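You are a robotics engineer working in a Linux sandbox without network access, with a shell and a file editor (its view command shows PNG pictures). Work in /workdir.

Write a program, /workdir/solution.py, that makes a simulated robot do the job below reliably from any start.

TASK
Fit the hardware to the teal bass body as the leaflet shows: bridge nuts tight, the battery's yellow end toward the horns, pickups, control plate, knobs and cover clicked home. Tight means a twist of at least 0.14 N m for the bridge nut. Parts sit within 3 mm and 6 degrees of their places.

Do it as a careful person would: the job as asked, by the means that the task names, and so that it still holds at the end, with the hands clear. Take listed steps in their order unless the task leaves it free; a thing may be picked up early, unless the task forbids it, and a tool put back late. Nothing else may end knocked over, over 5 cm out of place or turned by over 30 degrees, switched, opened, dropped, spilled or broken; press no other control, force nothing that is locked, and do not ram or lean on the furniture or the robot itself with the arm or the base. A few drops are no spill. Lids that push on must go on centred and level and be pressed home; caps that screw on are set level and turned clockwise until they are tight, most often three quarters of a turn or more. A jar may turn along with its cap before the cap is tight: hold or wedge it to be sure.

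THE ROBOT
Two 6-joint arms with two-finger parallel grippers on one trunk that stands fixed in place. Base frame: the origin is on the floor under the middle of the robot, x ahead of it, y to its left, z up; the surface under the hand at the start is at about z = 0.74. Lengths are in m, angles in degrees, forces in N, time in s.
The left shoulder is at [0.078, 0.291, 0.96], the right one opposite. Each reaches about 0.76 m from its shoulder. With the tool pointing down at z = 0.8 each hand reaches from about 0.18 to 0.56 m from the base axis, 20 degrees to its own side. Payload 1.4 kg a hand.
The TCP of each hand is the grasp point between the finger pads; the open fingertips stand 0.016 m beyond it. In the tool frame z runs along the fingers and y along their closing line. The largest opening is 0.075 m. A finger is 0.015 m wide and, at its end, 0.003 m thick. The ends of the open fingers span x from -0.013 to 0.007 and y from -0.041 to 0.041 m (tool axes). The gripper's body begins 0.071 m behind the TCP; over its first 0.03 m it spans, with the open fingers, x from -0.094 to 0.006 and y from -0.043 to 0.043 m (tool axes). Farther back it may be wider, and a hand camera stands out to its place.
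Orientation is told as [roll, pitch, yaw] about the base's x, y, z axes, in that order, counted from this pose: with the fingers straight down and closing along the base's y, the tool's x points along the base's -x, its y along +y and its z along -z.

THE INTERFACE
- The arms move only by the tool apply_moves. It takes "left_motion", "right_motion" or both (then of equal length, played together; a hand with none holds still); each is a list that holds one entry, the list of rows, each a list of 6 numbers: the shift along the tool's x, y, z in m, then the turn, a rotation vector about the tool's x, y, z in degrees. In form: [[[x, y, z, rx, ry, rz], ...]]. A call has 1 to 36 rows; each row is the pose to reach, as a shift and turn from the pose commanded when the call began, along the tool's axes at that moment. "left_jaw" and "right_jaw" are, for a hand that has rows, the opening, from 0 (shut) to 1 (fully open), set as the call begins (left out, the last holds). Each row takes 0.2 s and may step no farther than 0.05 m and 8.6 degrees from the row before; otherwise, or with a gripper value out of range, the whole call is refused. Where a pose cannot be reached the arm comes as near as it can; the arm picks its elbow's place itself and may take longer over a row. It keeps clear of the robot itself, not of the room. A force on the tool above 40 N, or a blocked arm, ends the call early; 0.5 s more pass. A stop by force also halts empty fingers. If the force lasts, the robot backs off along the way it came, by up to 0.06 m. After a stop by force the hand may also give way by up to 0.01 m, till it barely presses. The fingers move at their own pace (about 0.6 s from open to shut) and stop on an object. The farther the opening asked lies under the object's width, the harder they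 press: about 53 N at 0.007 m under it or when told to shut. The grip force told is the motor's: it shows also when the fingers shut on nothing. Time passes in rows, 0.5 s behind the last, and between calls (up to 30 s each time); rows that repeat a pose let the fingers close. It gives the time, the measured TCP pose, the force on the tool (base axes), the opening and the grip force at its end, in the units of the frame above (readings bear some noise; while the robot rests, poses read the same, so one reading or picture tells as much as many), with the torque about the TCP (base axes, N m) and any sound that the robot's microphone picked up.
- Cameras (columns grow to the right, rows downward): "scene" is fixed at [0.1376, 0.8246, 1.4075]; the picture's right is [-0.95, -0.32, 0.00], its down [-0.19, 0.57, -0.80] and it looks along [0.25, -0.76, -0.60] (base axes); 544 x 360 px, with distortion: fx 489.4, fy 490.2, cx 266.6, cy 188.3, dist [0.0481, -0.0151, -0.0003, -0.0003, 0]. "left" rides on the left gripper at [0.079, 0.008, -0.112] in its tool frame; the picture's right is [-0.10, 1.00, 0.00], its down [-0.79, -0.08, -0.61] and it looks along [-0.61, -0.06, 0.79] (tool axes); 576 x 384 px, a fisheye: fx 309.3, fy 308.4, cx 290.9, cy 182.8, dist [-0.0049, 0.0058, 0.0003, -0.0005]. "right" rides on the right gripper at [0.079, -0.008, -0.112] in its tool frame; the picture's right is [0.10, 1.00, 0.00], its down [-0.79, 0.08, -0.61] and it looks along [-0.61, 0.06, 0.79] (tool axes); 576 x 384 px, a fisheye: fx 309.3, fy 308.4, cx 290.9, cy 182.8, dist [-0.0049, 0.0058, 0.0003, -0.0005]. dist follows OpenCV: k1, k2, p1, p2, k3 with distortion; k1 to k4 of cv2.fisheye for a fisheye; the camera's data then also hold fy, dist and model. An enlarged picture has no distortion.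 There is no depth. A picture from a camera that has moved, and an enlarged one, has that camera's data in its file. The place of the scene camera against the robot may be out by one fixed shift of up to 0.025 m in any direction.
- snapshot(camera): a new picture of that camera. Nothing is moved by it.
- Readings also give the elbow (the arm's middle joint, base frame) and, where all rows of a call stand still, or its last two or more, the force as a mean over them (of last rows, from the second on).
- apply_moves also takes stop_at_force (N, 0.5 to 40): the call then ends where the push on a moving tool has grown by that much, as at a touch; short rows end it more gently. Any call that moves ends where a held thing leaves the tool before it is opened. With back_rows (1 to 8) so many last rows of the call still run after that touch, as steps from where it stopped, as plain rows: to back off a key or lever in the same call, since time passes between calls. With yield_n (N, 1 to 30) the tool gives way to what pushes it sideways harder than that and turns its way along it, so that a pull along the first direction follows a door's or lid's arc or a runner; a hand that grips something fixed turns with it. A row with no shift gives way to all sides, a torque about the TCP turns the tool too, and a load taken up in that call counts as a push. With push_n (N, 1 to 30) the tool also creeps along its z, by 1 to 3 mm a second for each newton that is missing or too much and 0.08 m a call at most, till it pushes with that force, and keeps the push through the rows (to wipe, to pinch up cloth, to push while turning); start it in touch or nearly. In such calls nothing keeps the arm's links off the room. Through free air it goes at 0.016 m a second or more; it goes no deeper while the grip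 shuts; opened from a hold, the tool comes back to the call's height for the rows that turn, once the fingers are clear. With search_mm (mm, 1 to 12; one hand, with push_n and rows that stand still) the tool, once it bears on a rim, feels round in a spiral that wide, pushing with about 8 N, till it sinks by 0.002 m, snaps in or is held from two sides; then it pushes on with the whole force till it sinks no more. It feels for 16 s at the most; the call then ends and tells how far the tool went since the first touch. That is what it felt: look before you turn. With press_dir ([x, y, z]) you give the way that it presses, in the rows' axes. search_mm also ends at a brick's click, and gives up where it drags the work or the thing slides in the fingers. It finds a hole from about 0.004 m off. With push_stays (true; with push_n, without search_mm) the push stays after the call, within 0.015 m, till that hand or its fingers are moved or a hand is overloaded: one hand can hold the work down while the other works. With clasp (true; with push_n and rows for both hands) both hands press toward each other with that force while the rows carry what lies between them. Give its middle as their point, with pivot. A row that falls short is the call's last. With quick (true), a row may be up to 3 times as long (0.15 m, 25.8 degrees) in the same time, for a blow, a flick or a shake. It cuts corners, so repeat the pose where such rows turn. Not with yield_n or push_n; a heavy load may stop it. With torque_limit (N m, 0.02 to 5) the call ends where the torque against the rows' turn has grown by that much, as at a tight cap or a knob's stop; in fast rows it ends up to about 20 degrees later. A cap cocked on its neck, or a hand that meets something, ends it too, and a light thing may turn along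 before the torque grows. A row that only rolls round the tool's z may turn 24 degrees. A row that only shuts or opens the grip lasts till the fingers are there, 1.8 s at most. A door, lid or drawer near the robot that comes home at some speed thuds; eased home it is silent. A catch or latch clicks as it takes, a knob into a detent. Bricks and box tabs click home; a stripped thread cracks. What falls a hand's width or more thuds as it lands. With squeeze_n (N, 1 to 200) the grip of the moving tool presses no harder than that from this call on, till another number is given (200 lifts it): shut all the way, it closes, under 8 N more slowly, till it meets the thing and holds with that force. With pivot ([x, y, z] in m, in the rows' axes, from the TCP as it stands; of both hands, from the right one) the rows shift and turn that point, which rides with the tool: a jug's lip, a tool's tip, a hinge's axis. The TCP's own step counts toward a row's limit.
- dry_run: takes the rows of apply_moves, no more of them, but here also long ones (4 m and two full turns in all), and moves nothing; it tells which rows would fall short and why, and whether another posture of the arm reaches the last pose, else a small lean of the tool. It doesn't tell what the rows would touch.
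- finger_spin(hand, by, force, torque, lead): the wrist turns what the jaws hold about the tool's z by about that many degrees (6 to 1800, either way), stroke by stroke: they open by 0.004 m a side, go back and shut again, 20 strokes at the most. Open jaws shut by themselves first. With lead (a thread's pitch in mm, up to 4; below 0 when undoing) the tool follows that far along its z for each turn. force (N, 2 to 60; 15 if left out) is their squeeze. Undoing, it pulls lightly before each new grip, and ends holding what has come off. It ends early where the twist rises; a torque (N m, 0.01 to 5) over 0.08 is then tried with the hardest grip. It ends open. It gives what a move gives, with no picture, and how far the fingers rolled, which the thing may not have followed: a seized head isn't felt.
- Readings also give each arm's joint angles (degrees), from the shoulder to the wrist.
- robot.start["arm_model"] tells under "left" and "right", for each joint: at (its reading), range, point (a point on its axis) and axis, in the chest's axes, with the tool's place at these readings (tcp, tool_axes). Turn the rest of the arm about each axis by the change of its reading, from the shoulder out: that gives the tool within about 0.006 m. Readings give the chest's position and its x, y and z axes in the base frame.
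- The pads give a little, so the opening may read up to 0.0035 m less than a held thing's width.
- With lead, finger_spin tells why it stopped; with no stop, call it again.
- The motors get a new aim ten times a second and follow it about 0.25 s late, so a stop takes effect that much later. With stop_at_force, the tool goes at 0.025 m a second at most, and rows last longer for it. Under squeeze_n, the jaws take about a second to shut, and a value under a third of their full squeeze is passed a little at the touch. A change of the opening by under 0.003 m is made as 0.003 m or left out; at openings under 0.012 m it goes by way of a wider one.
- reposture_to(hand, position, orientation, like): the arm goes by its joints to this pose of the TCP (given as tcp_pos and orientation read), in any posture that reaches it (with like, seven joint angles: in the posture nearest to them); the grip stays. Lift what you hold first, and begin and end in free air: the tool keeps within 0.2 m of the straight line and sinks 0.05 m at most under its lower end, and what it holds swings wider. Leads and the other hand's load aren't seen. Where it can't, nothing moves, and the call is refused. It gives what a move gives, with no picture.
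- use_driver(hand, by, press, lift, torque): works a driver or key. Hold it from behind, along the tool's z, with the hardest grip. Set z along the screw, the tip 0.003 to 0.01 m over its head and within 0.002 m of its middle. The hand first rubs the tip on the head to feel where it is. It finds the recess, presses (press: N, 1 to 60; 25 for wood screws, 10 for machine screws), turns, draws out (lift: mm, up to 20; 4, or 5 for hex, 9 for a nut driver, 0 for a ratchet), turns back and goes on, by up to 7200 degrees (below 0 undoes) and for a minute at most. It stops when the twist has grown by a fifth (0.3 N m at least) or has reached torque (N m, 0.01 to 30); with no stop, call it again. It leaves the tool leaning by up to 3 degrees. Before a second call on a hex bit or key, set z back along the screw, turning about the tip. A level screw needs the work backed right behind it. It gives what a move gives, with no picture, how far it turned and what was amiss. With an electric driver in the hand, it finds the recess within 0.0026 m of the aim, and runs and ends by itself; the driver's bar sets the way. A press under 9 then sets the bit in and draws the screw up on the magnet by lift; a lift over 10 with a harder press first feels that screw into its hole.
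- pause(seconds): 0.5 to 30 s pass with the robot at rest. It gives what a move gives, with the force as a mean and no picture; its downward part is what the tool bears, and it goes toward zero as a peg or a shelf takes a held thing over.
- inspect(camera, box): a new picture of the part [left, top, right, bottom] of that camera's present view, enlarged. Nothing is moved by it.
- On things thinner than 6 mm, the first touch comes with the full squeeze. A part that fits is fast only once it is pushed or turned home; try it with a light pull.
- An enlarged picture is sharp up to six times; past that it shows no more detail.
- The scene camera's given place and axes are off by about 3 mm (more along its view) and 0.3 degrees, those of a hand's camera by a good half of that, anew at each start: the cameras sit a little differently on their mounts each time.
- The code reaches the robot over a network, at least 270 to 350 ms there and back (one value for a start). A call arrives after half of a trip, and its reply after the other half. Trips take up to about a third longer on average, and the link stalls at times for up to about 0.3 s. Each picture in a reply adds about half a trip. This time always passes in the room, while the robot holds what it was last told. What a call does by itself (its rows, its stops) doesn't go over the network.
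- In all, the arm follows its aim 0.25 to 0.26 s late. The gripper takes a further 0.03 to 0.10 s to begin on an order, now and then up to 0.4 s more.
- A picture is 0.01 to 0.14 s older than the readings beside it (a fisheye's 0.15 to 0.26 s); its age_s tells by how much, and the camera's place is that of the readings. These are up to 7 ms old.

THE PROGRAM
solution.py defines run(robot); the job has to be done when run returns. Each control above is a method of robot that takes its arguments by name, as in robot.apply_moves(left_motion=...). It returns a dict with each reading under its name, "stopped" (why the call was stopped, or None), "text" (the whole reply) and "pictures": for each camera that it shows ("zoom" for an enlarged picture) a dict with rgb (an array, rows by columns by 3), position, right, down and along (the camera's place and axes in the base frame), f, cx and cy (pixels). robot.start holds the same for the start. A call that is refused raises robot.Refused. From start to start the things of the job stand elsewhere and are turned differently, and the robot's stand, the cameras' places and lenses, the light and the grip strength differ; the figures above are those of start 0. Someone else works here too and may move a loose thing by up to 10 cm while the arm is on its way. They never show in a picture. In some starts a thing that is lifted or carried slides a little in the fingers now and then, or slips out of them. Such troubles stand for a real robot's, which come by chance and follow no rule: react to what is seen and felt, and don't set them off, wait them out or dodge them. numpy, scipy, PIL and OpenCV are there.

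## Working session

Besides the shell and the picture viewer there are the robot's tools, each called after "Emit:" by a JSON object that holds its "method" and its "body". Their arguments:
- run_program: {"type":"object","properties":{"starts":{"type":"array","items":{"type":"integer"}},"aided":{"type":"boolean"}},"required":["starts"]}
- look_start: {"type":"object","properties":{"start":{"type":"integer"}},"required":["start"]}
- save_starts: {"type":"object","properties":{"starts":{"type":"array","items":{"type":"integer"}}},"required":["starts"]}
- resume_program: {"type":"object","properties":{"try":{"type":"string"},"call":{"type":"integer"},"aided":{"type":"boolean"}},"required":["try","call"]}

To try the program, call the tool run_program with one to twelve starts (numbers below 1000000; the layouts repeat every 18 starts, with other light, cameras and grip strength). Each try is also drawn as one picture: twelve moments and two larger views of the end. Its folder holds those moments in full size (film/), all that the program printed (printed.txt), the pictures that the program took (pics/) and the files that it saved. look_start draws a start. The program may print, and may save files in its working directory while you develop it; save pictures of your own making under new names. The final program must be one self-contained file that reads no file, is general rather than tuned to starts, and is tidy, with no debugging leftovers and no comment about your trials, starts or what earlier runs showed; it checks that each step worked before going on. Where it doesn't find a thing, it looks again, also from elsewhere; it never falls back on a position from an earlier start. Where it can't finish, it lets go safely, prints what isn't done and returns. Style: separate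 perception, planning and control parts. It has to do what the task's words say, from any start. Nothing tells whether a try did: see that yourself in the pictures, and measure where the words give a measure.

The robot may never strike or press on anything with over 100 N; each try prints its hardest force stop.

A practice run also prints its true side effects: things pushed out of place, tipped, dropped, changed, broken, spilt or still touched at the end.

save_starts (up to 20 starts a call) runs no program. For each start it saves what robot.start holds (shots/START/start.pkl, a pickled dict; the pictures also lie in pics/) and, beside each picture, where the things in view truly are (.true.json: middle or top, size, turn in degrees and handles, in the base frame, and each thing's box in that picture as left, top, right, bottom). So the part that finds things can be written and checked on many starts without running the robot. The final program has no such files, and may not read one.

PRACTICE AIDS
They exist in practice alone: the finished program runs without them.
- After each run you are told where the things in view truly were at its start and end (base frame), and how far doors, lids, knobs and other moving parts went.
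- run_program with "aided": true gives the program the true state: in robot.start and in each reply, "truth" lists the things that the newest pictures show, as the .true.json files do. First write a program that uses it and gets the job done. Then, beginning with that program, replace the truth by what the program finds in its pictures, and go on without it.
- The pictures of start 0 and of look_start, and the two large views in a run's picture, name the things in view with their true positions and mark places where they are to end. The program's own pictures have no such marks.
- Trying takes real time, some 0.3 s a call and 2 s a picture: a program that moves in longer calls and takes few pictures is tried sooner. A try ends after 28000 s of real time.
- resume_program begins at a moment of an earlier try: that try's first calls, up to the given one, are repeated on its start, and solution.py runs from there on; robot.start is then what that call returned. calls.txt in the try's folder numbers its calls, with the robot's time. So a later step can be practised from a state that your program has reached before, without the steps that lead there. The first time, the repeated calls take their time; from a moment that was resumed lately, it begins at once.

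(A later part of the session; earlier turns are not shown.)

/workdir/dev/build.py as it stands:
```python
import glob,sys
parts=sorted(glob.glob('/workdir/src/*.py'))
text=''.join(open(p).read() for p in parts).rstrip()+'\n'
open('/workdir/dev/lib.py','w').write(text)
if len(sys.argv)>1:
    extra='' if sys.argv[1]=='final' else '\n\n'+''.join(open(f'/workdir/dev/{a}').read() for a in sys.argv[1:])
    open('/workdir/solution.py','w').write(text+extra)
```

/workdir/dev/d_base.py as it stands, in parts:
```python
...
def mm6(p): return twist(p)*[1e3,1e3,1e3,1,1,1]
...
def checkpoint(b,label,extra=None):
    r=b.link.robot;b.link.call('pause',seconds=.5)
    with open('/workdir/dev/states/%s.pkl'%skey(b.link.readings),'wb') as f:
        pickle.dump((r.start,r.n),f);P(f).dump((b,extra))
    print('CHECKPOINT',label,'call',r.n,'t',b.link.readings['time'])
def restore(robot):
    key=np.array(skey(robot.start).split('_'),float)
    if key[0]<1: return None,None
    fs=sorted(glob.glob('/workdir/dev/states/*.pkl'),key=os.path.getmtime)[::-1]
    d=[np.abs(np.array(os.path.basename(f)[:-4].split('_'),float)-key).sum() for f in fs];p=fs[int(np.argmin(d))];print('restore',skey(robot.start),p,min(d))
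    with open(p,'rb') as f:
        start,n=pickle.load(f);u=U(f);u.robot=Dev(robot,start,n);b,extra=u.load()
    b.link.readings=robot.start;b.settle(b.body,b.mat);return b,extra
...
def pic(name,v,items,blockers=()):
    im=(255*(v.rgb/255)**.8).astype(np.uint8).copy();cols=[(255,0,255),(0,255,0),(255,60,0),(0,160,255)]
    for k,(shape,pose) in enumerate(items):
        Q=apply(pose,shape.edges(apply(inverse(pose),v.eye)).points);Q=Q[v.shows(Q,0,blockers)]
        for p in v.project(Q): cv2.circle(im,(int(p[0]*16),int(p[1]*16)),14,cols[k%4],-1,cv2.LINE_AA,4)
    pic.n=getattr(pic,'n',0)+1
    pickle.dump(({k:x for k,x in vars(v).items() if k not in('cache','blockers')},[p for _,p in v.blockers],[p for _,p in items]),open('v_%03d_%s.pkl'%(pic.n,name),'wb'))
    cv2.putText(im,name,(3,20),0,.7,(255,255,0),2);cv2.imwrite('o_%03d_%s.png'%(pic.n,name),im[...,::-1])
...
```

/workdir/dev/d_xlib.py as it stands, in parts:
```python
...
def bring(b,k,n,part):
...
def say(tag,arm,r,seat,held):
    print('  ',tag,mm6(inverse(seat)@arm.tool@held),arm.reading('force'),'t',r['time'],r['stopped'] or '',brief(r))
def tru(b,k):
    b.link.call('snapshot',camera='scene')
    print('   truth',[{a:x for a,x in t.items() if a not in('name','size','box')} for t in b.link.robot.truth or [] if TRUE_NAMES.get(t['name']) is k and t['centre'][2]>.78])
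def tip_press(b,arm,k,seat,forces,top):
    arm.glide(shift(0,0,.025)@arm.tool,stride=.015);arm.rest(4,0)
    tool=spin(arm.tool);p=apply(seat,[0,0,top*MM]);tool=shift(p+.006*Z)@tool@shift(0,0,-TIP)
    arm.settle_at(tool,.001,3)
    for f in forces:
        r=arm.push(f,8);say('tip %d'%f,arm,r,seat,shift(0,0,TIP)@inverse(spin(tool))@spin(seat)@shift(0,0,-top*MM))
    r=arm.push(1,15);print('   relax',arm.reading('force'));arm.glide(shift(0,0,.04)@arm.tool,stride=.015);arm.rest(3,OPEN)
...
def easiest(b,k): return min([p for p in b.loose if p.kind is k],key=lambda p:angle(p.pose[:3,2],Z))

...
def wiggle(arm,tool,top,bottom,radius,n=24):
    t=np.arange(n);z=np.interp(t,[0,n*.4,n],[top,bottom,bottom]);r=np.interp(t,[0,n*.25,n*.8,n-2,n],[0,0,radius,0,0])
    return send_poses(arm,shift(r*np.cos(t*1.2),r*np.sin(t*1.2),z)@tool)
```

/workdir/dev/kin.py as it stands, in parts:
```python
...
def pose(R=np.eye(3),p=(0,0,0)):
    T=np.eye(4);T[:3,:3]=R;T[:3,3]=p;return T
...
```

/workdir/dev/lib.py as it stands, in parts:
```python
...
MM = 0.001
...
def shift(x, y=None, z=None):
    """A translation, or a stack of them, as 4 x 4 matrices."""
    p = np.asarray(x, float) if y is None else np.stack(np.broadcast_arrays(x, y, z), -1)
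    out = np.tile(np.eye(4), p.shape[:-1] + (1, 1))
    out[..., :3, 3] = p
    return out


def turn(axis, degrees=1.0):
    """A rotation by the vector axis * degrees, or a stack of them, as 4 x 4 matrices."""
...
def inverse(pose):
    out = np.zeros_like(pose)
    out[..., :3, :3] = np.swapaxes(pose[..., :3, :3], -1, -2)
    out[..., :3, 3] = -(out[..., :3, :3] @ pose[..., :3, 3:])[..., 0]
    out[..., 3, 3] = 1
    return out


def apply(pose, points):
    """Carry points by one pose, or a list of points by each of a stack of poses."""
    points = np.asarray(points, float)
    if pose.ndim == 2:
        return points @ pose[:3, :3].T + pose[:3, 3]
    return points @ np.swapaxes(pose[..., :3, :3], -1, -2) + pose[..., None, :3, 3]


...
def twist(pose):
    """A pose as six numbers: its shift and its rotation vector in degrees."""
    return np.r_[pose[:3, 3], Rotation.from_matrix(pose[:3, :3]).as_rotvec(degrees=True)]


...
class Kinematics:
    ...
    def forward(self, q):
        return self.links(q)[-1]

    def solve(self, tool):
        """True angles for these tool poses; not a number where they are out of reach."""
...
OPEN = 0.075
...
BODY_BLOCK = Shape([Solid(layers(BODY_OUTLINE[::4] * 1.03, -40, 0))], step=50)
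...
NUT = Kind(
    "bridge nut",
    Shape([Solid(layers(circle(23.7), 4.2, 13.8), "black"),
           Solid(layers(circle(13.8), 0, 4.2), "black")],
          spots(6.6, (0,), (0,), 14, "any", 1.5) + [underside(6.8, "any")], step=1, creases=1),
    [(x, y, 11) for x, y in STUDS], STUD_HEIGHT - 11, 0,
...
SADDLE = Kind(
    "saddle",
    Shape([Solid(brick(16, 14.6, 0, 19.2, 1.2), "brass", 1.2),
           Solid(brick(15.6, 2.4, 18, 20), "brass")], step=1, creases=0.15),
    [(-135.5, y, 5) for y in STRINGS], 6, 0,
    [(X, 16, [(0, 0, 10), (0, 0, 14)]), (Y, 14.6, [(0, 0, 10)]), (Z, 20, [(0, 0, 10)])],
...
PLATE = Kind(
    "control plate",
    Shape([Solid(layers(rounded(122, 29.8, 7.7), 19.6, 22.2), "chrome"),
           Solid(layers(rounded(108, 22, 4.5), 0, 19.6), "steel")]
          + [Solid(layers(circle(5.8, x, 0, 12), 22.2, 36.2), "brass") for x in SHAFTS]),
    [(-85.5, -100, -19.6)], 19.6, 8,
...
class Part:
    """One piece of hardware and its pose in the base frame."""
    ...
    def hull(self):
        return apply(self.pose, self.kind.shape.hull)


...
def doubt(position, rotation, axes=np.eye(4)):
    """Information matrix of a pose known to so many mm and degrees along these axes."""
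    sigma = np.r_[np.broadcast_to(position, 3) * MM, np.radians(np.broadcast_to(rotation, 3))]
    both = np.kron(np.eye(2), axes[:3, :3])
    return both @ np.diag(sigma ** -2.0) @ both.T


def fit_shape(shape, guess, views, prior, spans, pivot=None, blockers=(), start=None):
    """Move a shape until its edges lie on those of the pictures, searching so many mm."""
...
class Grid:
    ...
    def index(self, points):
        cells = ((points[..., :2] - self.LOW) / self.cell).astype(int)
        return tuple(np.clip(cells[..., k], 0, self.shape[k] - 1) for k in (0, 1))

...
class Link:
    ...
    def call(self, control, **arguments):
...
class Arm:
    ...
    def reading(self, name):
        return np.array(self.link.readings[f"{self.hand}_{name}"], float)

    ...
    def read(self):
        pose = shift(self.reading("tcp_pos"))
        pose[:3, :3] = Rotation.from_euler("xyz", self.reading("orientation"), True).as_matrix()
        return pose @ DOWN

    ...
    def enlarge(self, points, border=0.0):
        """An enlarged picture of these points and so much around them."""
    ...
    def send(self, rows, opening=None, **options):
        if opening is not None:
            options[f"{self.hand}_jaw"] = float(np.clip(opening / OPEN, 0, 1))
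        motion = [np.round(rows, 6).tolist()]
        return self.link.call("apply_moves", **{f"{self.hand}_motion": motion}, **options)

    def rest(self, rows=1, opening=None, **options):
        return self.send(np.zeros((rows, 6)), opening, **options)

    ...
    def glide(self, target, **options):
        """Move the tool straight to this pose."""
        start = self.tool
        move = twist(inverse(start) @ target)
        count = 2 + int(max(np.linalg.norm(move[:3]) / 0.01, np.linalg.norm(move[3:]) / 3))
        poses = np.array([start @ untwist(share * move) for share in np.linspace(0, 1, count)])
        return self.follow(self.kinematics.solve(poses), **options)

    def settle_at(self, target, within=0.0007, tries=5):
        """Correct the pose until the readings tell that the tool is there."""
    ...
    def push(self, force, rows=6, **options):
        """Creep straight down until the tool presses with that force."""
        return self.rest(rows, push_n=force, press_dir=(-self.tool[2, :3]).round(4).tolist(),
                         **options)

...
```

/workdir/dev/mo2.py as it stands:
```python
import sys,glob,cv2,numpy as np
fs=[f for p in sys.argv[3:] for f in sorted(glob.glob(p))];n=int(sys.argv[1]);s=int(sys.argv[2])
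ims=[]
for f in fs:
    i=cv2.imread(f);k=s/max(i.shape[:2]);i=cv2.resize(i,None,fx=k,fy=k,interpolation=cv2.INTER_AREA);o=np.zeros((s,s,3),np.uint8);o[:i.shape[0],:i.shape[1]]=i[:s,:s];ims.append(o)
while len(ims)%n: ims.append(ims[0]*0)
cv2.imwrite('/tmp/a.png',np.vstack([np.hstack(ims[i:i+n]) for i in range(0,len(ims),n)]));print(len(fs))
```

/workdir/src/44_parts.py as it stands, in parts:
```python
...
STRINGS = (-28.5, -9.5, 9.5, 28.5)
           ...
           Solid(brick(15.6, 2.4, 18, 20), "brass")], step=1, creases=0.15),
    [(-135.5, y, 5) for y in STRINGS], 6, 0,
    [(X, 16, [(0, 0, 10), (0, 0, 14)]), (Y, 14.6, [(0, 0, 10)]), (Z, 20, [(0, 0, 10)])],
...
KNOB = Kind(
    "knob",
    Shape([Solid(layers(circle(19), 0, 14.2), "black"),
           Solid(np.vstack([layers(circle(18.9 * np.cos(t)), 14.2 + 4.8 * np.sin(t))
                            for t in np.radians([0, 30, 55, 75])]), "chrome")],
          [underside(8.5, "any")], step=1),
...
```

```bash
cd /workdir
cat > dev/d_x2.py <<'EOF'
def place(b,k,n,forces=(8,15,30),tips=(30,)):
    arm,held,seat=bring(b,k,n,easiest(b,k))
    tool=seat@inverse(held);e=k.entry*MM
    r=wiggle(arm,tool,e+.003,e-.008,.0012);say('wig',arm,r,seat,held)
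    for f in forces:
        r=arm.push(f,12);say('push %d'%f,arm,r,seat,held)
    r=arm.push(1,15);say('relax',arm,r,seat,held)
    pic('in',arm.enlarge(apply(seat,k.shape.hull),.02),[(k.shape,arm.tool@held)]);tru(b,k)
    r=arm.rest(3,arm.opening+.006);arm.load=None
    if tips: tip_press(b,arm,k,seat,tips,k.shape.hull[:,2].max()/MM)
    else: arm.glide(shift(0,0,.03)@arm.tool,stride=.015);arm.rest(3,OPEN)
    v=arm.enlarge(apply(seat,k.shape.hull),.025)
    f=fit_shape(k.shape,seat,[v],doubt((1,1,4),1),(4,3,2,1.5,1,.7,.5),blockers=[(BODY_BLOCK,b.body,0)]);print('   after',mm6(inverse(seat)@f.pose),round(f.support,2))
    pic('after',v,[(k.shape,f.pose)],[(BODY_BLOCK,b.body,0)]);tru(b,k)
    b.fitted.append(Part(k,f.pose));checkpoint(b,k.name)
def run(robot):
    b,(hand,held,seat)=restore(robot);arm=b.arms[hand]
    arm.rest(2,.031);arm.load=None;arm.glide(shift(0,0,.05)@arm.tool);b.fitted.append(Part(NUT,seat))
    place(b,SADDLE,1,tips=())
    place(b,SADDLE,0,forces=(8,),tips=(15,))
    place(b,PLATE,0,forces=(5,),tips=())
EOF
python3 dev/build.py d_base.py d_xlib.py d_x2.py
```

```text
(no output)
```

Emit:
{"method": "resume_program", "body": {"try": "020_start14", "call": 354, "aided": true}}

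```text
start 14: the program crashed; ended at 751 s after 38 calls; force stops 0; side effects: none; picture: runs/021_start14/film.png
truly, at the start (base frame, m): bass body middle [0.357, -0.069, 0.782], turned -90.0 degrees; bass bridge middle [0.294, 0.203, 0.757], turned -90.0 degrees; string saddle middle [0.181, 0.147, 0.748], turned 51.0 degrees; string saddle middle [0.427, 0.267, 0.762], turned 22.0 degrees; string saddle middle [0.436, 0.298, 0.762], turned 158.0 degrees; string saddle middle [0.425, 0.156, 0.762], turned -67.0 degrees; bass battery middle [0.516, -0.353, 0.765], turned 4.0 degrees; wide pickup middle [0.249, -0.345, 0.768], turned -83.0 degrees; slim pickup middle [0.275, -0.415, 0.768], turned -90.0 degrees; bridge nut middle [0.265, 0.283, 0.759], turned -23.0 degrees; bridge nut middle [0.35, 0.288, 0.759], turned 73.0 degrees; control plate middle [0.372, -0.376, 0.77], turned -90.0 degrees; dome knob middle [0.579, -0.328, 0.761], turned 11.0 degrees; dome knob middle [0.57, -0.44, 0.761], turned -174.0 degrees; dome knob middle [0.446, -0.373, 0.761], turned 140.0 degrees; battery cover middle [0.47, -0.464, 0.757], turned -46.0 degrees
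truly, at the end (base frame, m): bass body middle [0.358, -0.071, 0.782], turned -91.0 degrees; bass bridge middle [0.362, 0.073, 0.797], turned -91.0 degrees; string saddle middle [0.181, 0.147, 0.748], turned 51.0 degrees; string saddle middle [0.352, 0.062, 0.806], turned 89.0 degrees; string saddle middle [0.425, 0.156, 0.762], turned -67.0 degrees; bass battery middle [0.516, -0.353, 0.765], turned 4.0 degrees; wide pickup middle [0.361, -0.017, 0.788], turned -91.0 degrees; slim pickup middle [0.361, -0.097, 0.789], turned -91.0 degrees; bridge nut middle [0.308, 0.063, 0.81], turned 16.0 degrees; bridge nut middle [0.35, 0.288, 0.759], turned 73.0 degrees; control plate middle [0.372, -0.376, 0.77], turned -90.0 degrees; dome knob middle [0.579, -0.328, 0.761], turned 11.0 degrees; dome knob middle [0.57, -0.44, 0.761], turned -174.0 degrees; dome knob middle [0.446, -0.373, 0.761], turned 140.0 degrees; battery cover middle [0.47, -0.464, 0.757], turned -46.0 degrees; bass board middle [0.467, -0.071, 0.746], turned -90.0 degrees
restore 686.7_3116_656_8287_1838_-4411_9807 /workdir/dev/states/686.7_3115_655_8286_1838_-4411_9807.pkl 3.0
== saddle left 0.016 cost 1.29 tilts 0.0 0.0 plan 0.4 s
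 refit [-1.49  2.25  0.69  0.17 -0.2  -0.22] 0.73
 at [ 0.93 -0.56  1.24  0.23  0.24 -0.  ]
 width 0.0151 53.4
 inhand [-0.74  0.3  -0.4  -0.07  0.44 -0.07] 0.63 sd [2.84 1.3  0.99 2.87 7.35 4.85]
  host [-0.   -1.19  0.31  0.03  0.24 -0.5 ] 0.8
 look held [-0.13  0.08 -0.08  0.    0.08 -0.06] 0.61 seat [-0.82 -0.02  0.55 -0.01 -0.14 -0.49] 0.67 0.03
 off [ 0.47  1.66 -2.71  0.08 -0.08 -0.02]
  host [ 0.9   0.45  0.39 -0.01  0.17 -0.45] 0.82
 look held [ 0.07 -0.04 -0.05  0.02  0.05 -0.07] 0.55 seat [-0.84 -0.45  0.39  0.01 -0.17 -0.45] 0.0 0.0
 off [ 0.45  2.18 -2.51  0.11 -0.03  0.01]
 off [-0.39  0.04  1.27  0.01 -0.24 -0.19]
   wig [ 0.23 -0.16 -0.88 -0.09 -0.14 -0.09] [ 0.1 -0.6 -0.1] t 729.4  
   push 8 [ 0.27 -0.46 -2.22 -0.3   0.06 -0.09] [0.9 0.4 8.7] t 732.7  
   push 15 [-0.01 -0.17 -2.7  -0.3   0.26 -0.09] [ 1.7 -2.1 15.5] t 735.9  
   push 30 [-0.59  0.34 -3.94 -0.22  0.96 -0.1 ] [ 0.3  1.6 28.6] t 739.1  
   relax [-0.18 -0.26 -2.44 -0.22  0.96 -0.1 ] [-2.   2.8  6.9] t 742.9  
   truth [{'centre': [0.352, 0.062, 0.806], 'yaw': 89.0, 'tilt': 1, 'foot_top_z': [0.796, 0.816]}]
   after [ 0.44  2.31  2.23  0.27 -1.08  0.45] 0.62
   truth [{'centre': [0.352, 0.062, 0.806], 'yaw': 89.0, 'tilt': 0, 'foot_top_z': [0.796, 0.816]}]
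CHECKPOINT saddle call 392 t 751.3
Traceback (most recent call last):
  File "solution.py", line 1753, in run
    place(b,SADDLE,0,forces=(8,),tips=(15,))
    ~~~~~^^^^^^^^^^^^^^^^^^^^^^^^^^^^^^^^^^^
  File "solution.py", line 1735, in place
    arm,held,seat=bring(b,k,n,easiest(b,k))
                  ~~~~~^^^^^^^^^^^^^^^^^^^^
  File "solution.py", line 1682, in bring
    print('==',k.name,c.hand,c.width,'cost %.2f'%c.cost,'tilts',angle(c.pick[:3,2],-Z).round(),angle(c.place[:3,2],-Z).round(),'plan %.1f s'%(time.time()-t0))
                      ^^^^^^
AttributeError: 'NoneType' object has no attribute 'hand'
```

```bash
cd /workdir && cat runs/021_start14/printed.txt | cut -c1-220 | head -40; python3 dev/mo2.py 6 260 'runs/021_start14/o_*'
```

```text
restore 686.7_3116_656_8287_1838_-4411_9807 /workdir/dev/states/686.7_3115_655_8286_1838_-4411_9807.pkl 3.0
== saddle left 0.016 cost 1.29 tilts 0.0 0.0 plan 0.4 s
 refit [-1.49  2.25  0.69  0.17 -0.2  -0.22] 0.73
 at [ 0.93 -0.56  1.24  0.23  0.24 -0.  ]
 width 0.0151 53.4
 inhand [-0.74  0.3  -0.4  -0.07  0.44 -0.07] 0.63 sd [2.84 1.3  0.99 2.87 7.35 4.85]
  host [-0.   -1.19  0.31  0.03  0.24 -0.5 ] 0.8
 look held [-0.13  0.08 -0.08  0.    0.08 -0.06] 0.61 seat [-0.82 -0.02  0.55 -0.01 -0.14 -0.49] 0.67 0.03
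 off [ 0.47  1.66 -2.71  0.08 -0.08 -0.02]
  host [ 0.9   0.45  0.39 -0.01  0.17 -0.45] 0.82
 look held [ 0.07 -0.04 -0.05  0.02  0.05 -0.07] 0.55 seat [-0.84 -0.45  0.39  0.01 -0.17 -0.45] 0.0 0.0
 off [ 0.45  2.18 -2.51  0.11 -0.03  0.01]
 off [-0.39  0.04  1.27  0.01 -0.24 -0.19]
   wig [ 0.23 -0.16 -0.88 -0.09 -0.14 -0.09] [ 0.1 -0.6 -0.1] t 729.4  
   push 8 [ 0.27 -0.46 -2.22 -0.3   0.06 -0.09] [0.9 0.4 8.7] t 732.7  
   push 15 [-0.01 -0.17 -2.7  -0.3   0.26 -0.09] [ 1.7 -2.1 15.5] t 735.9  
   push 30 [-0.59  0.34 -3.94 -0.22  0.96 -0.1 ] [ 0.3  1.6 28.6] t 739.1  
   relax [-0.18 -0.26 -2.44 -0.22  0.96 -0.1 ] [-2.   2.8  6.9] t 742.9  
   truth [{'centre': [0.352, 0.062, 0.806], 'yaw': 89.0, 'tilt': 1, 'foot_top_z': [0.796, 0.816]}]
   after [ 0.44  2.31  2.23  0.27 -1.08  0.45] 0.62
   truth [{'centre': [0.352, 0.062, 0.806], 'yaw': 89.0, 'tilt': 0, 'foot_top_z': [0.796, 0.816]}]
CHECKPOINT saddle call 392 t 751.3
Traceback (most recent call last):
  File "solution.py", line 1753, in run
    place(b,SADDLE,0,forces=(8,),tips=(15,))
    ~~~~~^^^^^^^^^^^^^^^^^^^^^^^^^^^^^^^^^^^
  File "solution.py", line 1735, in place
    arm,held,seat=bring(b,k,n,easiest(b,k))
                  ~~~~~^^^^^^^^^^^^^^^^^^^^
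  File "solution.py", line 1682, in bring
    print('==',k.name,c.hand,c.width,'cost %.2f'%c.cost,'tilts',angle(c.pick[:3,2],-Z).round(),angle(c.place[:3,2],-Z).round(),'plan %.1f s'%(time.time()-t0))
                      ^^^^^^
AttributeError: 'NoneType' object has no attribute 'hand'
8
```

View /tmp/a.png

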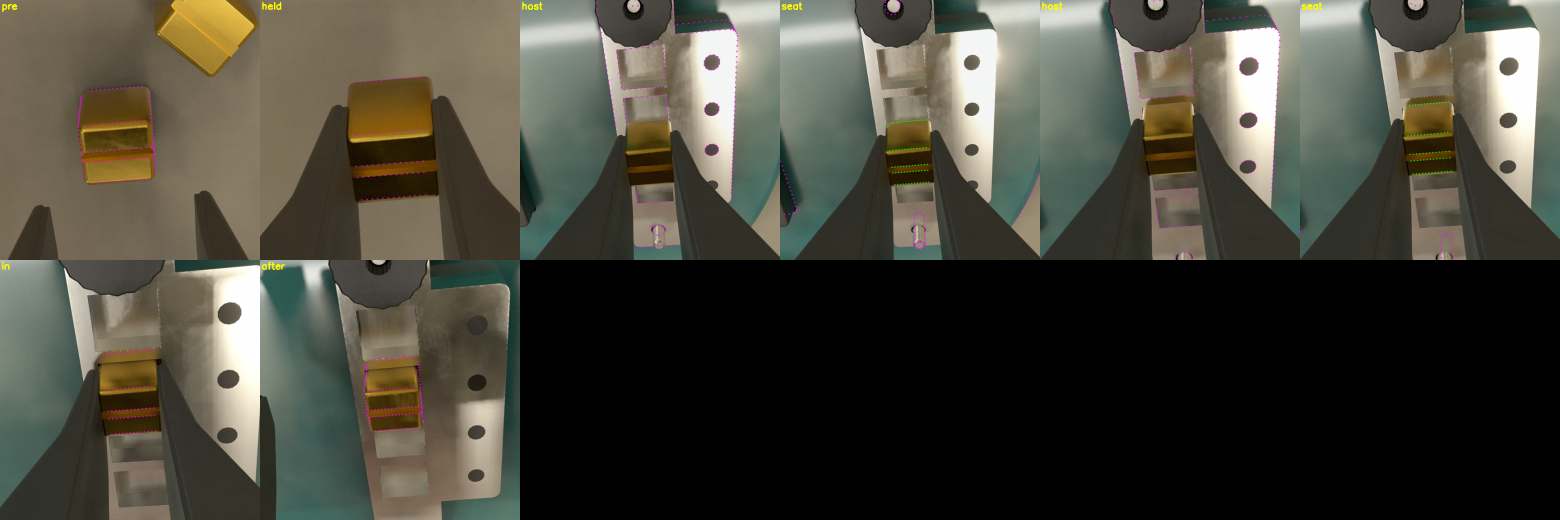

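```bash
cd /workdir && python3 - <<'EOF'
p='src/44_parts.py';s=open(p).read()
s=s.replace("[(-135.5, y, 5) for y in STRINGS], 6, 0,","[(-135.5, y, 4) for y in STRINGS], 7, 3,")
open(p,'w').write(s)
p='dev/d_x2.py';s=open(p).read()
s=s[:s.index('def run')].replace("b.fitted.append(Part(k,f.pose))","b.fitted.append(Part(k,seat))")+'''def run(robot):
    b,_=restore(robot)
    place(b,PLATE,0,forces=(5,10,20),tips=())
    place(b,KNOB,1,forces=(5,10,20),tips=())
'''
open(p,'w').write(s)
EOF
python3 dev/build.py d_base.py d_xlib.py d_x2.py
```

```text
(no output)
```

Emit:
{"method": "resume_program", "body": {"try": "021_start14", "call": 392, "aided": true}}

```text
start 14: the program ran to its end; ended at 889 s after 73 calls; force stops 0; side effects: none; picture: runs/022_start14/film.png
truly, at the start (base frame, m): bass body middle [0.357, -0.069, 0.782], turned -90.0 degrees; bass bridge middle [0.294, 0.203, 0.757], turned -90.0 degrees; string saddle middle [0.181, 0.147, 0.748], turned 51.0 degrees; string saddle middle [0.427, 0.267, 0.762], turned 22.0 degrees; string saddle middle [0.436, 0.298, 0.762], turned 158.0 degrees; string saddle middle [0.425, 0.156, 0.762], turned -67.0 degrees; bass battery middle [0.516, -0.353, 0.765], turned 4.0 degrees; wide pickup middle [0.249, -0.345, 0.768], turned -83.0 degrees; slim pickup middle [0.275, -0.415, 0.768], turned -90.0 degrees; bridge nut middle [0.265, 0.283, 0.759], turned -23.0 degrees; bridge nut middle [0.35, 0.288, 0.759], turned 73.0 degrees; control plate middle [0.372, -0.376, 0.77], turned -90.0 degrees; dome knob middle [0.579, -0.328, 0.761], turned 11.0 degrees; dome knob middle [0.57, -0.44, 0.761], turned -174.0 degrees; dome knob middle [0.446, -0.373, 0.761], turned 140.0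 degrees; battery cover middle [0.47, -0.464, 0.757], turned -46.0 degrees
truly, at the end (base frame, m): bass body middle [0.358, -0.071, 0.782], turned -91.0 degrees; bass bridge middle [0.362, 0.073, 0.797], turned -91.0 degrees; string saddle middle [0.181, 0.147, 0.748], turned 51.0 degrees; string saddle middle [0.352, 0.062, 0.806], turned 89.0 degrees; string saddle middle [0.436, 0.298, 0.762], turned 158.0 degrees; string saddle middle [0.425, 0.156, 0.762], turned -67.0 degrees; bass battery middle [0.516, -0.353, 0.765], turned 4.0 degrees; wide pickup middle [0.361, -0.017, 0.788], turned -91.0 degrees; slim pickup middle [0.361, -0.097, 0.789], turned -91.0 degrees; bridge nut middle [0.308, 0.063, 0.81], turned 16.0 degrees; bridge nut middle [0.35, 0.288, 0.759], turned 73.0 degrees; control plate middle [0.262, 0.014, 0.791], turned 89.0 degrees; dome knob middle [0.306, 0.01, 0.801], turned -75.0 degrees; dome knob middle [0.57, -0.44, 0.761], turned -174.0 degrees; dome knob middle [0.446, -0.373, 0.761], turned 140.0 degrees; battery cover middle [0.47, -0.464, 0.757], turned -46.0 degrees
  0.81  0.08 -0.16 -0.11]
 width 0.0294 53.1
 inhand [ 0.2   0.09 -1.06 -0.15 -0.42  0.  ] 0.71 sd [0.06 0.06 0.15 0.13 0.3  0.06]
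 look held [ 1.96  0.62  0.05 -0.16  0.21 -0.04] 0.73 seat [-0.34  0.25  0.3  -0.08 -0.13  0.01] 0.77 0.12
 off [ 0.02 -0.26 -0.44 -0.06  0.03  0.17]
 look held [-0.01  0.26  0.11 -0.14  0.06  0.03] 0.73 seat [ 0.18  1.07 -0.12  0.   -0.16 -0.14] 0.73 0.11
 off [-0.52 -0.75 -0.13 -0.    0.12  0.29]
 off [-0.52  0.88 -0.94  0.09  0.21 -0.11]
   wig [ 0.33  0.13 13.87 -0.14 -0.18 -0.21] [ 0.6 -3.1 -0.4] t 798.9  
   push 5 [ 1.55 -0.52  4.98 -0.15 -0.28 -0.21] [-0.4 -2.   5.5] t 802.1  
   push 10 [ 1.83 -0.48  4.28 -0.24 -0.28 -0.11] [-0.9 -1.5 10.7] t 805.4  
   push 20 [ 1.86 -0.09  3.28 -0.24 -0.18 -0.11] [-1.4 -2.1 19.2] t 808.6  
   relax [ 1.74 -0.37  5.18 -0.24 -0.28 -0.11] [ 1.1 -0.8  6.6] t 812.5  
   truth [{'centre': [0.262, 0.014, 0.797], 'yaw': 89.0, 'tilt': 0, 'foot_top_z': [0.778, 0.815]}]
   after [ 1.03 -0.09  1.27  0.34 -0.42 -0.12] 0.8
   truth [{'centre': [0.262, 0.014, 0.792], 'yaw': 89.0, 'tilt': 0, 'foot_top_z': [0.773, 0.81]}]
CHECKPOINT control plate call 430 t 821.0
== knob right 0.019 cost 2.68 tilts 8.0 8.0 plan 0.4 s
 refit [ 3.99 -1.57 -0.41  0.06 -0.07  0.21] 0.24
 at [-0.28 -0.28 -0.73  0.1   0.12  0.09]
 width 0.0172 53.2
 inhand [-0.15  0.23  0.08 -0.19 -5.42 -0.03] 0.62 sd [0.16 0.33 0.41 0.35 0.62 3.12]
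  host [-0.8  -0.42  0.59 -0.07  0.13 -0.08] 0.75
 look held [ 0.33  0.31  0.   -0.1   0.08 -0.04] 0.42 seat [ 1.25  0.47  1.53 -0.05 -0.13 -0.12] 0.68 0.03
 off [ 0.38 -0.23  0.69 -0.09  0.08  0.06]
  host [-0.46  0.2   1.15 -0.23  0.29 -0.33] 0.73
 look held [ 0.31  0.33 -0.05  0.04  0.16 -0.03] 0.4 seat [-0.05  0.57  0.83  0.   -0.35 -0.35] 0.59 0.03
 off [ 1.32 -0.01  1.41 -0.19  0.46  0.31]
 off [-0.09  0.71  0.06  0.29  0.02  0.03]
   wig [ 0.43 -1.06 10.46 -0.43 -0.23 -0.11] [-0.3 -0.5  3.3] t 867.0  
   push 5 [ 0.63 -1.41  9.86 -0.43 -0.23 -0.11] [ 0.  -0.7  7.4] t 870.3  
   push 10 [ 0.53 -1.45  9.16 -0.53 -0.02 -0.21] [-0.2  1.  12. ] t 873.5  
   push 20 [ 0.11 -2.04  7.36 -0.99  0.62 -0.32] [-2.1 -2.6 20. ] t 876.7  heard: snap
   relax [-0.29 -1.94  8.66 -1.09  0.62 -0.32] [-1.7 -1.5  7.1] t 880.5  
   truth [{'centre': [0.264, 0.013, 0.819], 'yaw': -136.0, 'tilt': 5, 'foot_top_z': [0.809, 0.83]}]
   after [-0.53  0.09 -4.77  0.88  0.05 -0.27] 0.22
   truth [{'centre': [0.306, 0.01, 0.801], 'yaw': -75.0, 'tilt': 87, 'foot_top_z': [0.787, 0.815]}]
CHECKPOINT knob call 465 t 888.9
```

```bash
cd /workdir && cat runs/022_start14/printed.txt | cut -c1-220 | head -22; python3 dev/mo2.py 6 260 'runs/022_start14/o_*'
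```

```text
restore 751.3_3518_660_8312_1839_-4412_9808 /workdir/dev/states/751.3_3518_660_8313_1839_-4412_9808.pkl 1.0
== control plate right 0.0298 cost 1.20 tilts 0.0 0.0 plan 0.6 s
 refit [ 0.93  3.06  0.71 -0.05 -0.67  0.01] 0.78
 at [-0.05  0.16  0.81  0.08 -0.16 -0.11]
 width 0.0294 53.1
 inhand [ 0.2   0.09 -1.06 -0.15 -0.42  0.  ] 0.71 sd [0.06 0.06 0.15 0.13 0.3  0.06]
 look held [ 1.96  0.62  0.05 -0.16  0.21 -0.04] 0.73 seat [-0.34  0.25  0.3  -0.08 -0.13  0.01] 0.77 0.12
 off [ 0.02 -0.26 -0.44 -0.06  0.03  0.17]
 look held [-0.01  0.26  0.11 -0.14  0.06  0.03] 0.73 seat [ 0.18  1.07 -0.12  0.   -0.16 -0.14] 0.73 0.11
 off [-0.52 -0.75 -0.13 -0.    0.12  0.29]
 off [-0.52  0.88 -0.94  0.09  0.21 -0.11]
   wig [ 0.33  0.13 13.87 -0.14 -0.18 -0.21] [ 0.6 -3.1 -0.4] t 798.9  
   push 5 [ 1.55 -0.52  4.98 -0.15 -0.28 -0.21] [-0.4 -2.   5.5] t 802.1  
   push 10 [ 1.83 -0.48  4.28 -0.24 -0.28 -0.11] [-0.9 -1.5 10.7] t 805.4  
   push 20 [ 1.86 -0.09  3.28 -0.24 -0.18 -0.11] [-1.4 -2.1 19.2] t 808.6  
   relax [ 1.74 -0.37  5.18 -0.24 -0.28 -0.11] [ 1.1 -0.8  6.6] t 812.5  
   truth [{'centre': [0.262, 0.014, 0.797], 'yaw': 89.0, 'tilt': 0, 'foot_top_z': [0.778, 0.815]}]
   after [ 1.03 -0.09  1.27  0.34 -0.42 -0.12] 0.8
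   truth [{'centre': [0.262, 0.014, 0.792], 'yaw': 89.0, 'tilt': 0, 'foot_top_z': [0.773, 0.81]}]
CHECKPOINT control plate call 430 t 821.0
== knob right 0.019 cost 2.68 tilts 8.0 8.0 plan 0.4 s
 refit [ 3.99 -1.57 -0.41  0.06 -0.07  0.21] 0.24
14
```

View /tmp/a.png

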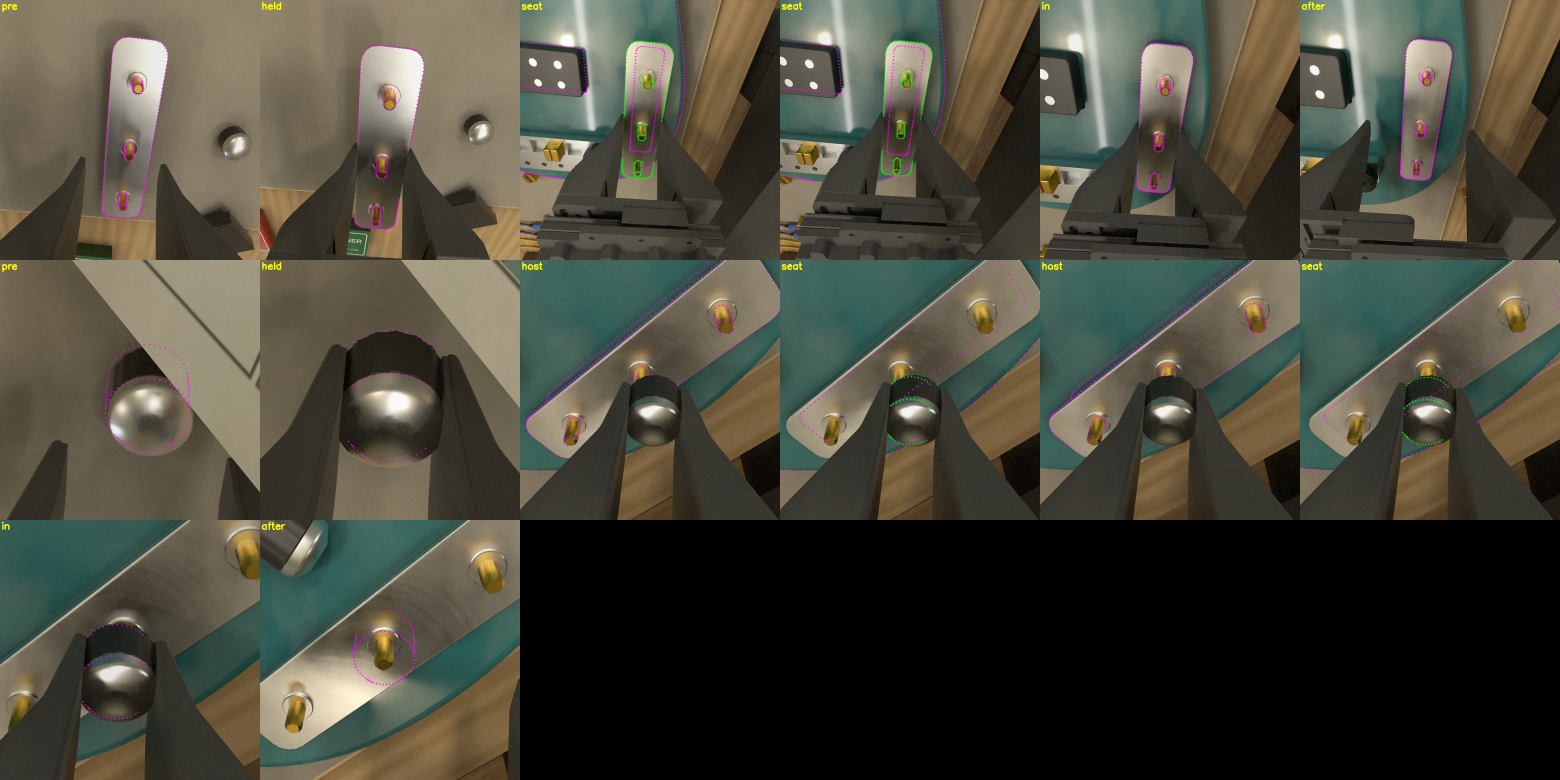

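```bash
cd /workdir && python3 - <<'EOF'
p='dev/d_x2.py';s=open(p).read()
s=s[:s.index('def run')]+'''def peck(arm,held,seat,e,off):
    t=shift(off[0]*MM,off[1]*MM,0)@seat@inverse(held)
    arm.settle_at(shift(0,0,e+.003)@t,.0003,4);a=(arm.tool@held-seat)[:3,3]*1e3
    arm.glide(shift(0,0,e-.006)@t,stride=.002,settle=2);p=(arm.tool@held-seat)[:3,3]*1e3;F=arm.reading('force')
    return a,p,F
def run(robot):
    b,_=restore(robot);k=KNOB
    part=min([p for p in b.loose if p.kind is k],key=lambda p:p.pose[0,3])
    arm,held,seat=bring(b,k,1,part);e=k.entry*MM;checkpoint(b,'knob above',(arm.hand,held,seat))
    print('cam dir',(arm.tool@arm.lens.pose-seat)[:3,3]*1e3)
    for x in (-2,-1,0,1,2):
        for y in (-2,-1,0,1,2):
            a,p,F=peck(arm,held,seat,e,(x,y));print(x,y,a.round(1),p.round(1),F[2],'IN' if p[2]<k.entry-3.5 else '')
            if x==y==0: pic('c',arm.enlarge(apply(seat,k.shape.hull),.03),[(k.shape,arm.tool@held)])
            arm.glide(shift(0,0,.011)@arm.tool,stride=.004)
'''
open(p,'w').write(s)
EOF
python3 dev/build.py d_base.py d_xlib.py d_x2.py
```

```text
(no output)
```

Emit:
{"method": "resume_program", "body": {"try": "022_start14", "call": 430, "aided": true}}

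```text
start 14: the program ran to its end; ended at 1089 s after 167 calls; force stops 0; side effects: bb knob2 is still touched; picture: runs/023_start14/film.png
truly, at the start (base frame, m): bass body middle [0.357, -0.069, 0.782], turned -90.0 degrees; bass bridge middle [0.294, 0.203, 0.757], turned -90.0 degrees; string saddle middle [0.181, 0.147, 0.748], turned 51.0 degrees; string saddle middle [0.427, 0.267, 0.762], turned 22.0 degrees; string saddle middle [0.436, 0.298, 0.762], turned 158.0 degrees; string saddle middle [0.425, 0.156, 0.762], turned -67.0 degrees; bass battery middle [0.516, -0.353, 0.765], turned 4.0 degrees; wide pickup middle [0.249, -0.345, 0.768], turned -83.0 degrees; slim pickup middle [0.275, -0.415, 0.768], turned -90.0 degrees; bridge nut middle [0.265, 0.283, 0.759], turned -23.0 degrees; bridge nut middle [0.35, 0.288, 0.759], turned 73.0 degrees; control plate middle [0.372, -0.376, 0.77], turned -90.0 degrees; dome knob middle [0.579, -0.328, 0.761], turned 11.0 degrees; dome knob middle [0.57, -0.44, 0.761], turned -174.0 degrees; dome knob middle [0.446, -0.373, 0.761], turned 140.0 degrees; battery cover middle [0.47, -0.464, 0.757], turned -46.0 degrees
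truly, at the end (base frame, m): bass body middle [0.358, -0.071, 0.782], turned -91.0 degrees; bass bridge middle [0.362, 0.073, 0.797], turned -91.0 degrees; string saddle middle [0.181, 0.147, 0.748], turned 51.0 degrees; string saddle middle [0.352, 0.062, 0.806], turned 89.0 degrees; string saddle middle [0.436, 0.298, 0.762], turned 158.0 degrees; string saddle middle [0.425, 0.156, 0.762], turned -67.0 degrees; bass battery middle [0.516, -0.353, 0.765], turned 4.0 degrees; wide pickup middle [0.361, -0.017, 0.788], turned -91.0 degrees; slim pickup middle [0.361, -0.097, 0.789], turned -91.0 degrees; bridge nut middle [0.308, 0.063, 0.81], turned 16.0 degrees; bridge nut middle [0.35, 0.288, 0.759], turned 73.0 degrees; control plate middle [0.262, 0.014, 0.792], turned 89.0 degrees; dome knob middle [0.579, -0.328, 0.761], turned 11.0 degrees; dome knob middle [0.57, -0.44, 0.761], turned -174.0 degrees; dome knob middle [0.263, 0.014, 0.823], turned -165.0 degrees; battery cover middle [0.47, -0.464, 0.757], turned -46.0 degrees
restore 821.0_1710_4339_9795_2552_162_8224 /workdir/dev/states/821.0_1710_4339_9795_2550_162_8225.pkl 3.0
== knob right 0.019 cost 1.35 tilts 0.0 0.0 plan 0.4 s
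 refit [-1.3  -1.27  0.38 -0.15 -0.03 -1.12] 0.42
 at [-0.16  0.22  0.29 -0.21 -0.01  0.17]
 width 0.0177 53.3
 inhand [-0.52  0.97  0.45 -0.2  -3.81 -0.01] 0.64 sd [0.1  0.25 0.39 0.31 0.53 2.66]
  host [-0.03  0.02  0.59 -0.1   0.15 -0.24] 0.73
 look held [-0.47  0.38 -0.05 -0.12 -0.45 -0.01] 0.6 seat [-0.13 -0.91  1.2   0.02  0.16 -0.31] 0.7 0.03
 off [ 0.03  0.38  0.21  0.15 -0.04 -0.06]
  host [ 0.07  0.04  0.64 -0.08  0.16 -0.27] 0.75
 look held [ 0.03 -0.1  -0.01  0.04 -0.28 -0.01] 0.62 seat [-0.03 -0.81  1.14  0.05  0.15 -0.32] 0.67 0.03
 off [-0.14  0.39  0.29  0.17  0.24 -0.03]
 off [ 0.18  0.    0.1   0.05 -0.05  0.06]
CHECKPOINT knob above call 447 t 848.3
cam dir [ 55.63 -47.25 155.37]
-2 -2 [-1.7 -2.5 14.4] [-2.  -0.7 11.4] 0.8 
-2 -1 [-2.2 -0.4 17. ] [-1.7  1.   9.2] 1.0 
-2 0 [-1.9  0.4 15.8] [-2.   1.  11.3] 0.9 
-2 1 [-1.4  0.1 16.3] [-2.2  1.3  9.1] 1.3 IN
-2 2 [-3.1  1.2 15.7] [-1.5  3.  11.3] 0.7 
-1 -2 [-0.8 -2.1 16.3] [-0.2 -0.5  9.5] 1.7 
-1 -1 [-1.7 -3.1 14.5] [-0.4  0.3 11.7] 0.8 
-1 0 [-0.3  2.1 19.3] [-0.6  0.3  8.8] 1.4 IN
-1 1 [-1.1  2.  17.3] [-0.9  0.2  7.8] 1.0 IN
-1 2 [-0.7  2.9 17.7] [-1.   1.6  9.3] 1.7 
0 -2 [-0.3 -2.3 15.6] [ 0.5 -0.8 10.1] 1.5 
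0 -1 [ 0.4 -1.  16.2] [-0.1  0.1  9.7] 2.1 
0 0 [ 0.6  0.7 17.3] [ 1.1  1.9 11.1] 1.7 
0 1 [-0.2  2.  17.3] [-0.1  0.8  6.9] -0.1 IN
0 2 [ 0.9  3.3 18.2] [ 0.4  3.1 10.9] 2.2 
1 -2 [ 1.6 -2.8 16.1] [ 2.2 -0.6 11.3] 1.7 
1 -1 [ 0.6 -2.  15.6] [ 1.9  0.7 11.8] 1.7 
1 0 [ 1.3  0.5 17.1] [ 0.1 -0.2  9.2] 2.0 
1 1 [ 0.4  0.1 15.4] [ 2.4  3.4 11.4] 1.1 
1 2 [ 1.1  2.8 17.5] [ 1.3  3.  11.1] 2.4 
2 -2 [ 2.6 -2.9 15.9] [ 3.4  0.2 11.5] 2.2 
2 -1 [ 2.6 -0.3 17.2] [ 1.8 -1.4 11.2] 3.9 
2 0 [ 1.9  0.  16. ] [ 2.9  2.2 11.6] 0.5 
2 1 [ 1.9  1.1 17.9] [ 3.2  1.8 11.2] 3.8 
2 2 [ 1.8  2.5 16.7] [ 1.8  2.4 11.8] 1.0
```

```bash
cd /workdir && cat runs/023_start14/printed.txt | cut -c1-220 | head -18; python3 dev/mo2.py 4 380 'runs/023_start14/o_*'
```

```text
restore 821.0_1710_4339_9795_2552_162_8224 /workdir/dev/states/821.0_1710_4339_9795_2550_162_8225.pkl 3.0
== knob right 0.019 cost 1.35 tilts 0.0 0.0 plan 0.4 s
 refit [-1.3  -1.27  0.38 -0.15 -0.03 -1.12] 0.42
 at [-0.16  0.22  0.29 -0.21 -0.01  0.17]
 width 0.0177 53.3
 inhand [-0.52  0.97  0.45 -0.2  -3.81 -0.01] 0.64 sd [0.1  0.25 0.39 0.31 0.53 2.66]
  host [-0.03  0.02  0.59 -0.1   0.15 -0.24] 0.73
 look held [-0.47  0.38 -0.05 -0.12 -0.45 -0.01] 0.6 seat [-0.13 -0.91  1.2   0.02  0.16 -0.31] 0.7 0.03
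 off [ 0.03  0.38  0.21  0.15 -0.04 -0.06]
  host [ 0.07  0.04  0.64 -0.08  0.16 -0.27] 0.75
 look held [ 0.03 -0.1  -0.01  0.04 -0.28 -0.01] 0.62 seat [-0.03 -0.81  1.14  0.05  0.15 -0.32] 0.67 0.03
 off [-0.14  0.39  0.29  0.17  0.24 -0.03]
 off [ 0.18  0.    0.1   0.05 -0.05  0.06]
CHECKPOINT knob above call 447 t 848.3
cam dir [ 55.63 -47.25 155.37]
-2 -2 [-1.7 -2.5 14.4] [-2.  -0.7 11.4] 0.8 
-2 -1 [-2.2 -0.4 17. ] [-1.7  1.   9.2] 1.0 
-2 0 [-1.9  0.4 15.8] [-2.   1.  11.3] 0.9 
7
```

View /tmp/a.png

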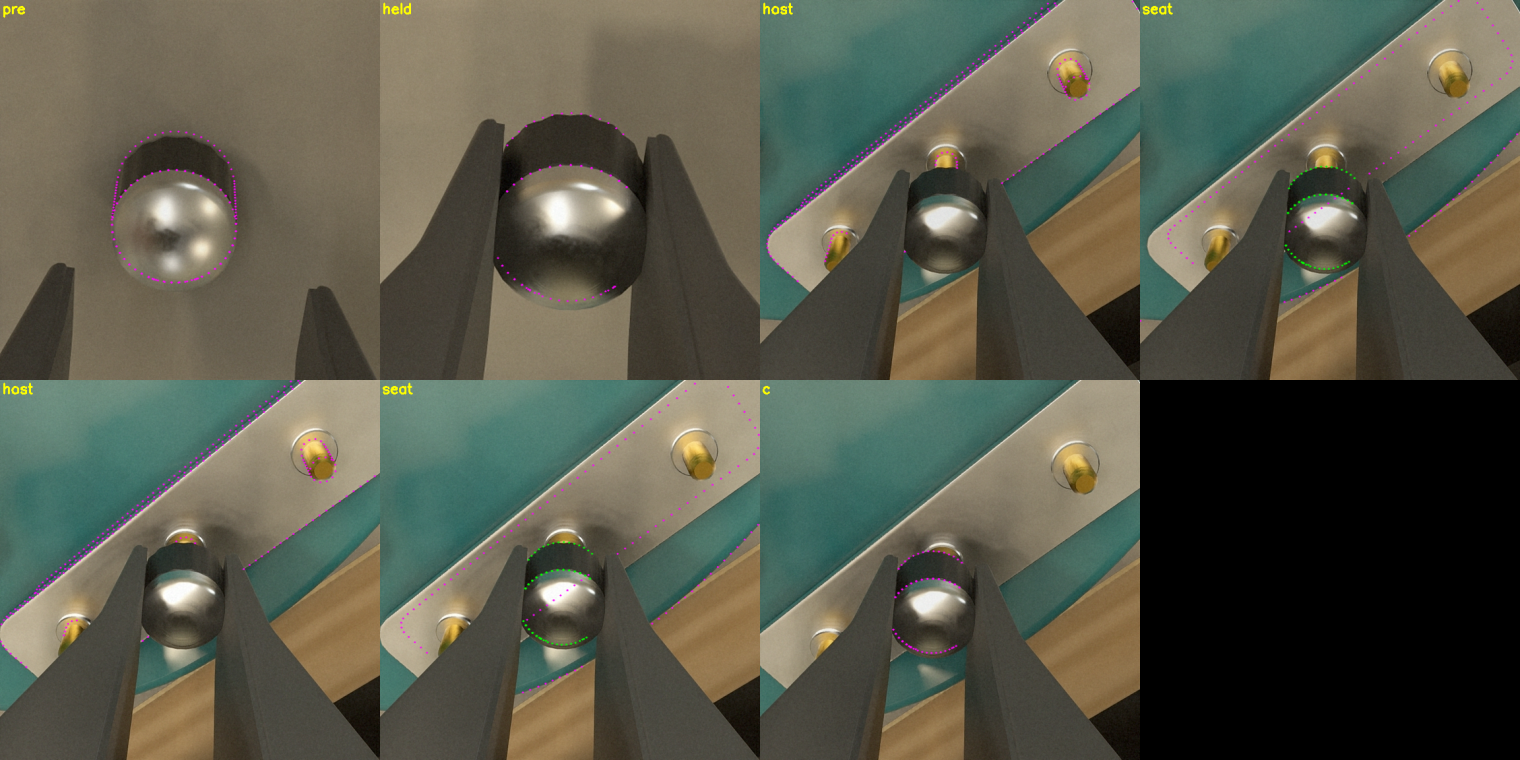

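```bash
cd /workdir && cat > dev/d_x3.py <<'EOF'
def run(robot):
    b,(hand,held,seat)=restore(robot);arm=b.arms[hand];K=arm.kinematics.ideal
    r=arm.glide(shift(0,0,.05)@arm.tool,settle=3);print(r['text'])
    rng=np.random.default_rng(0);log=[]
    for posture in range(2):
        if posture: arm.glide(shift(.2,-.1,.02)@arm.tool@turn(Y,0),settle=3)
        c=np.zeros(6);q0=K.solve(arm.read)
        for i in range(70):
            size=rng.choice([.15,.3,.6,1.2]);d=rng.normal(0,size,6)-.15*c;c=c+d
            q=K.solve(arm.read);row=twist(inverse(K.forward(q0+c-d))@K.forward(q0+c));n=int(rng.choice([1,2,4]));ramp=int(rng.choice([1,1,4]))
            r=arm.send([row*(j+1)/ramp for j in range(ramp)]+[row]*(n-1))
            log.append((posture,d,n,ramp,q,K.solve(arm.read),np.delete(arm.reading('joint angles'),2),arm.reading('force')))
            if i%10==9:
                q=K.solve(arm.read);b.link.call('pause',seconds=2);log.append((posture,d*0,0,0,q,K.solve(arm.read),np.delete(arm.reading('joint angles'),2),arm.reading('force')))
    pickle.dump(log,open('log.pkl','wb'))
EOF
python3 dev/build.py d_base.py d_xlib.py d_x3.py
```

```text
(no output)
```

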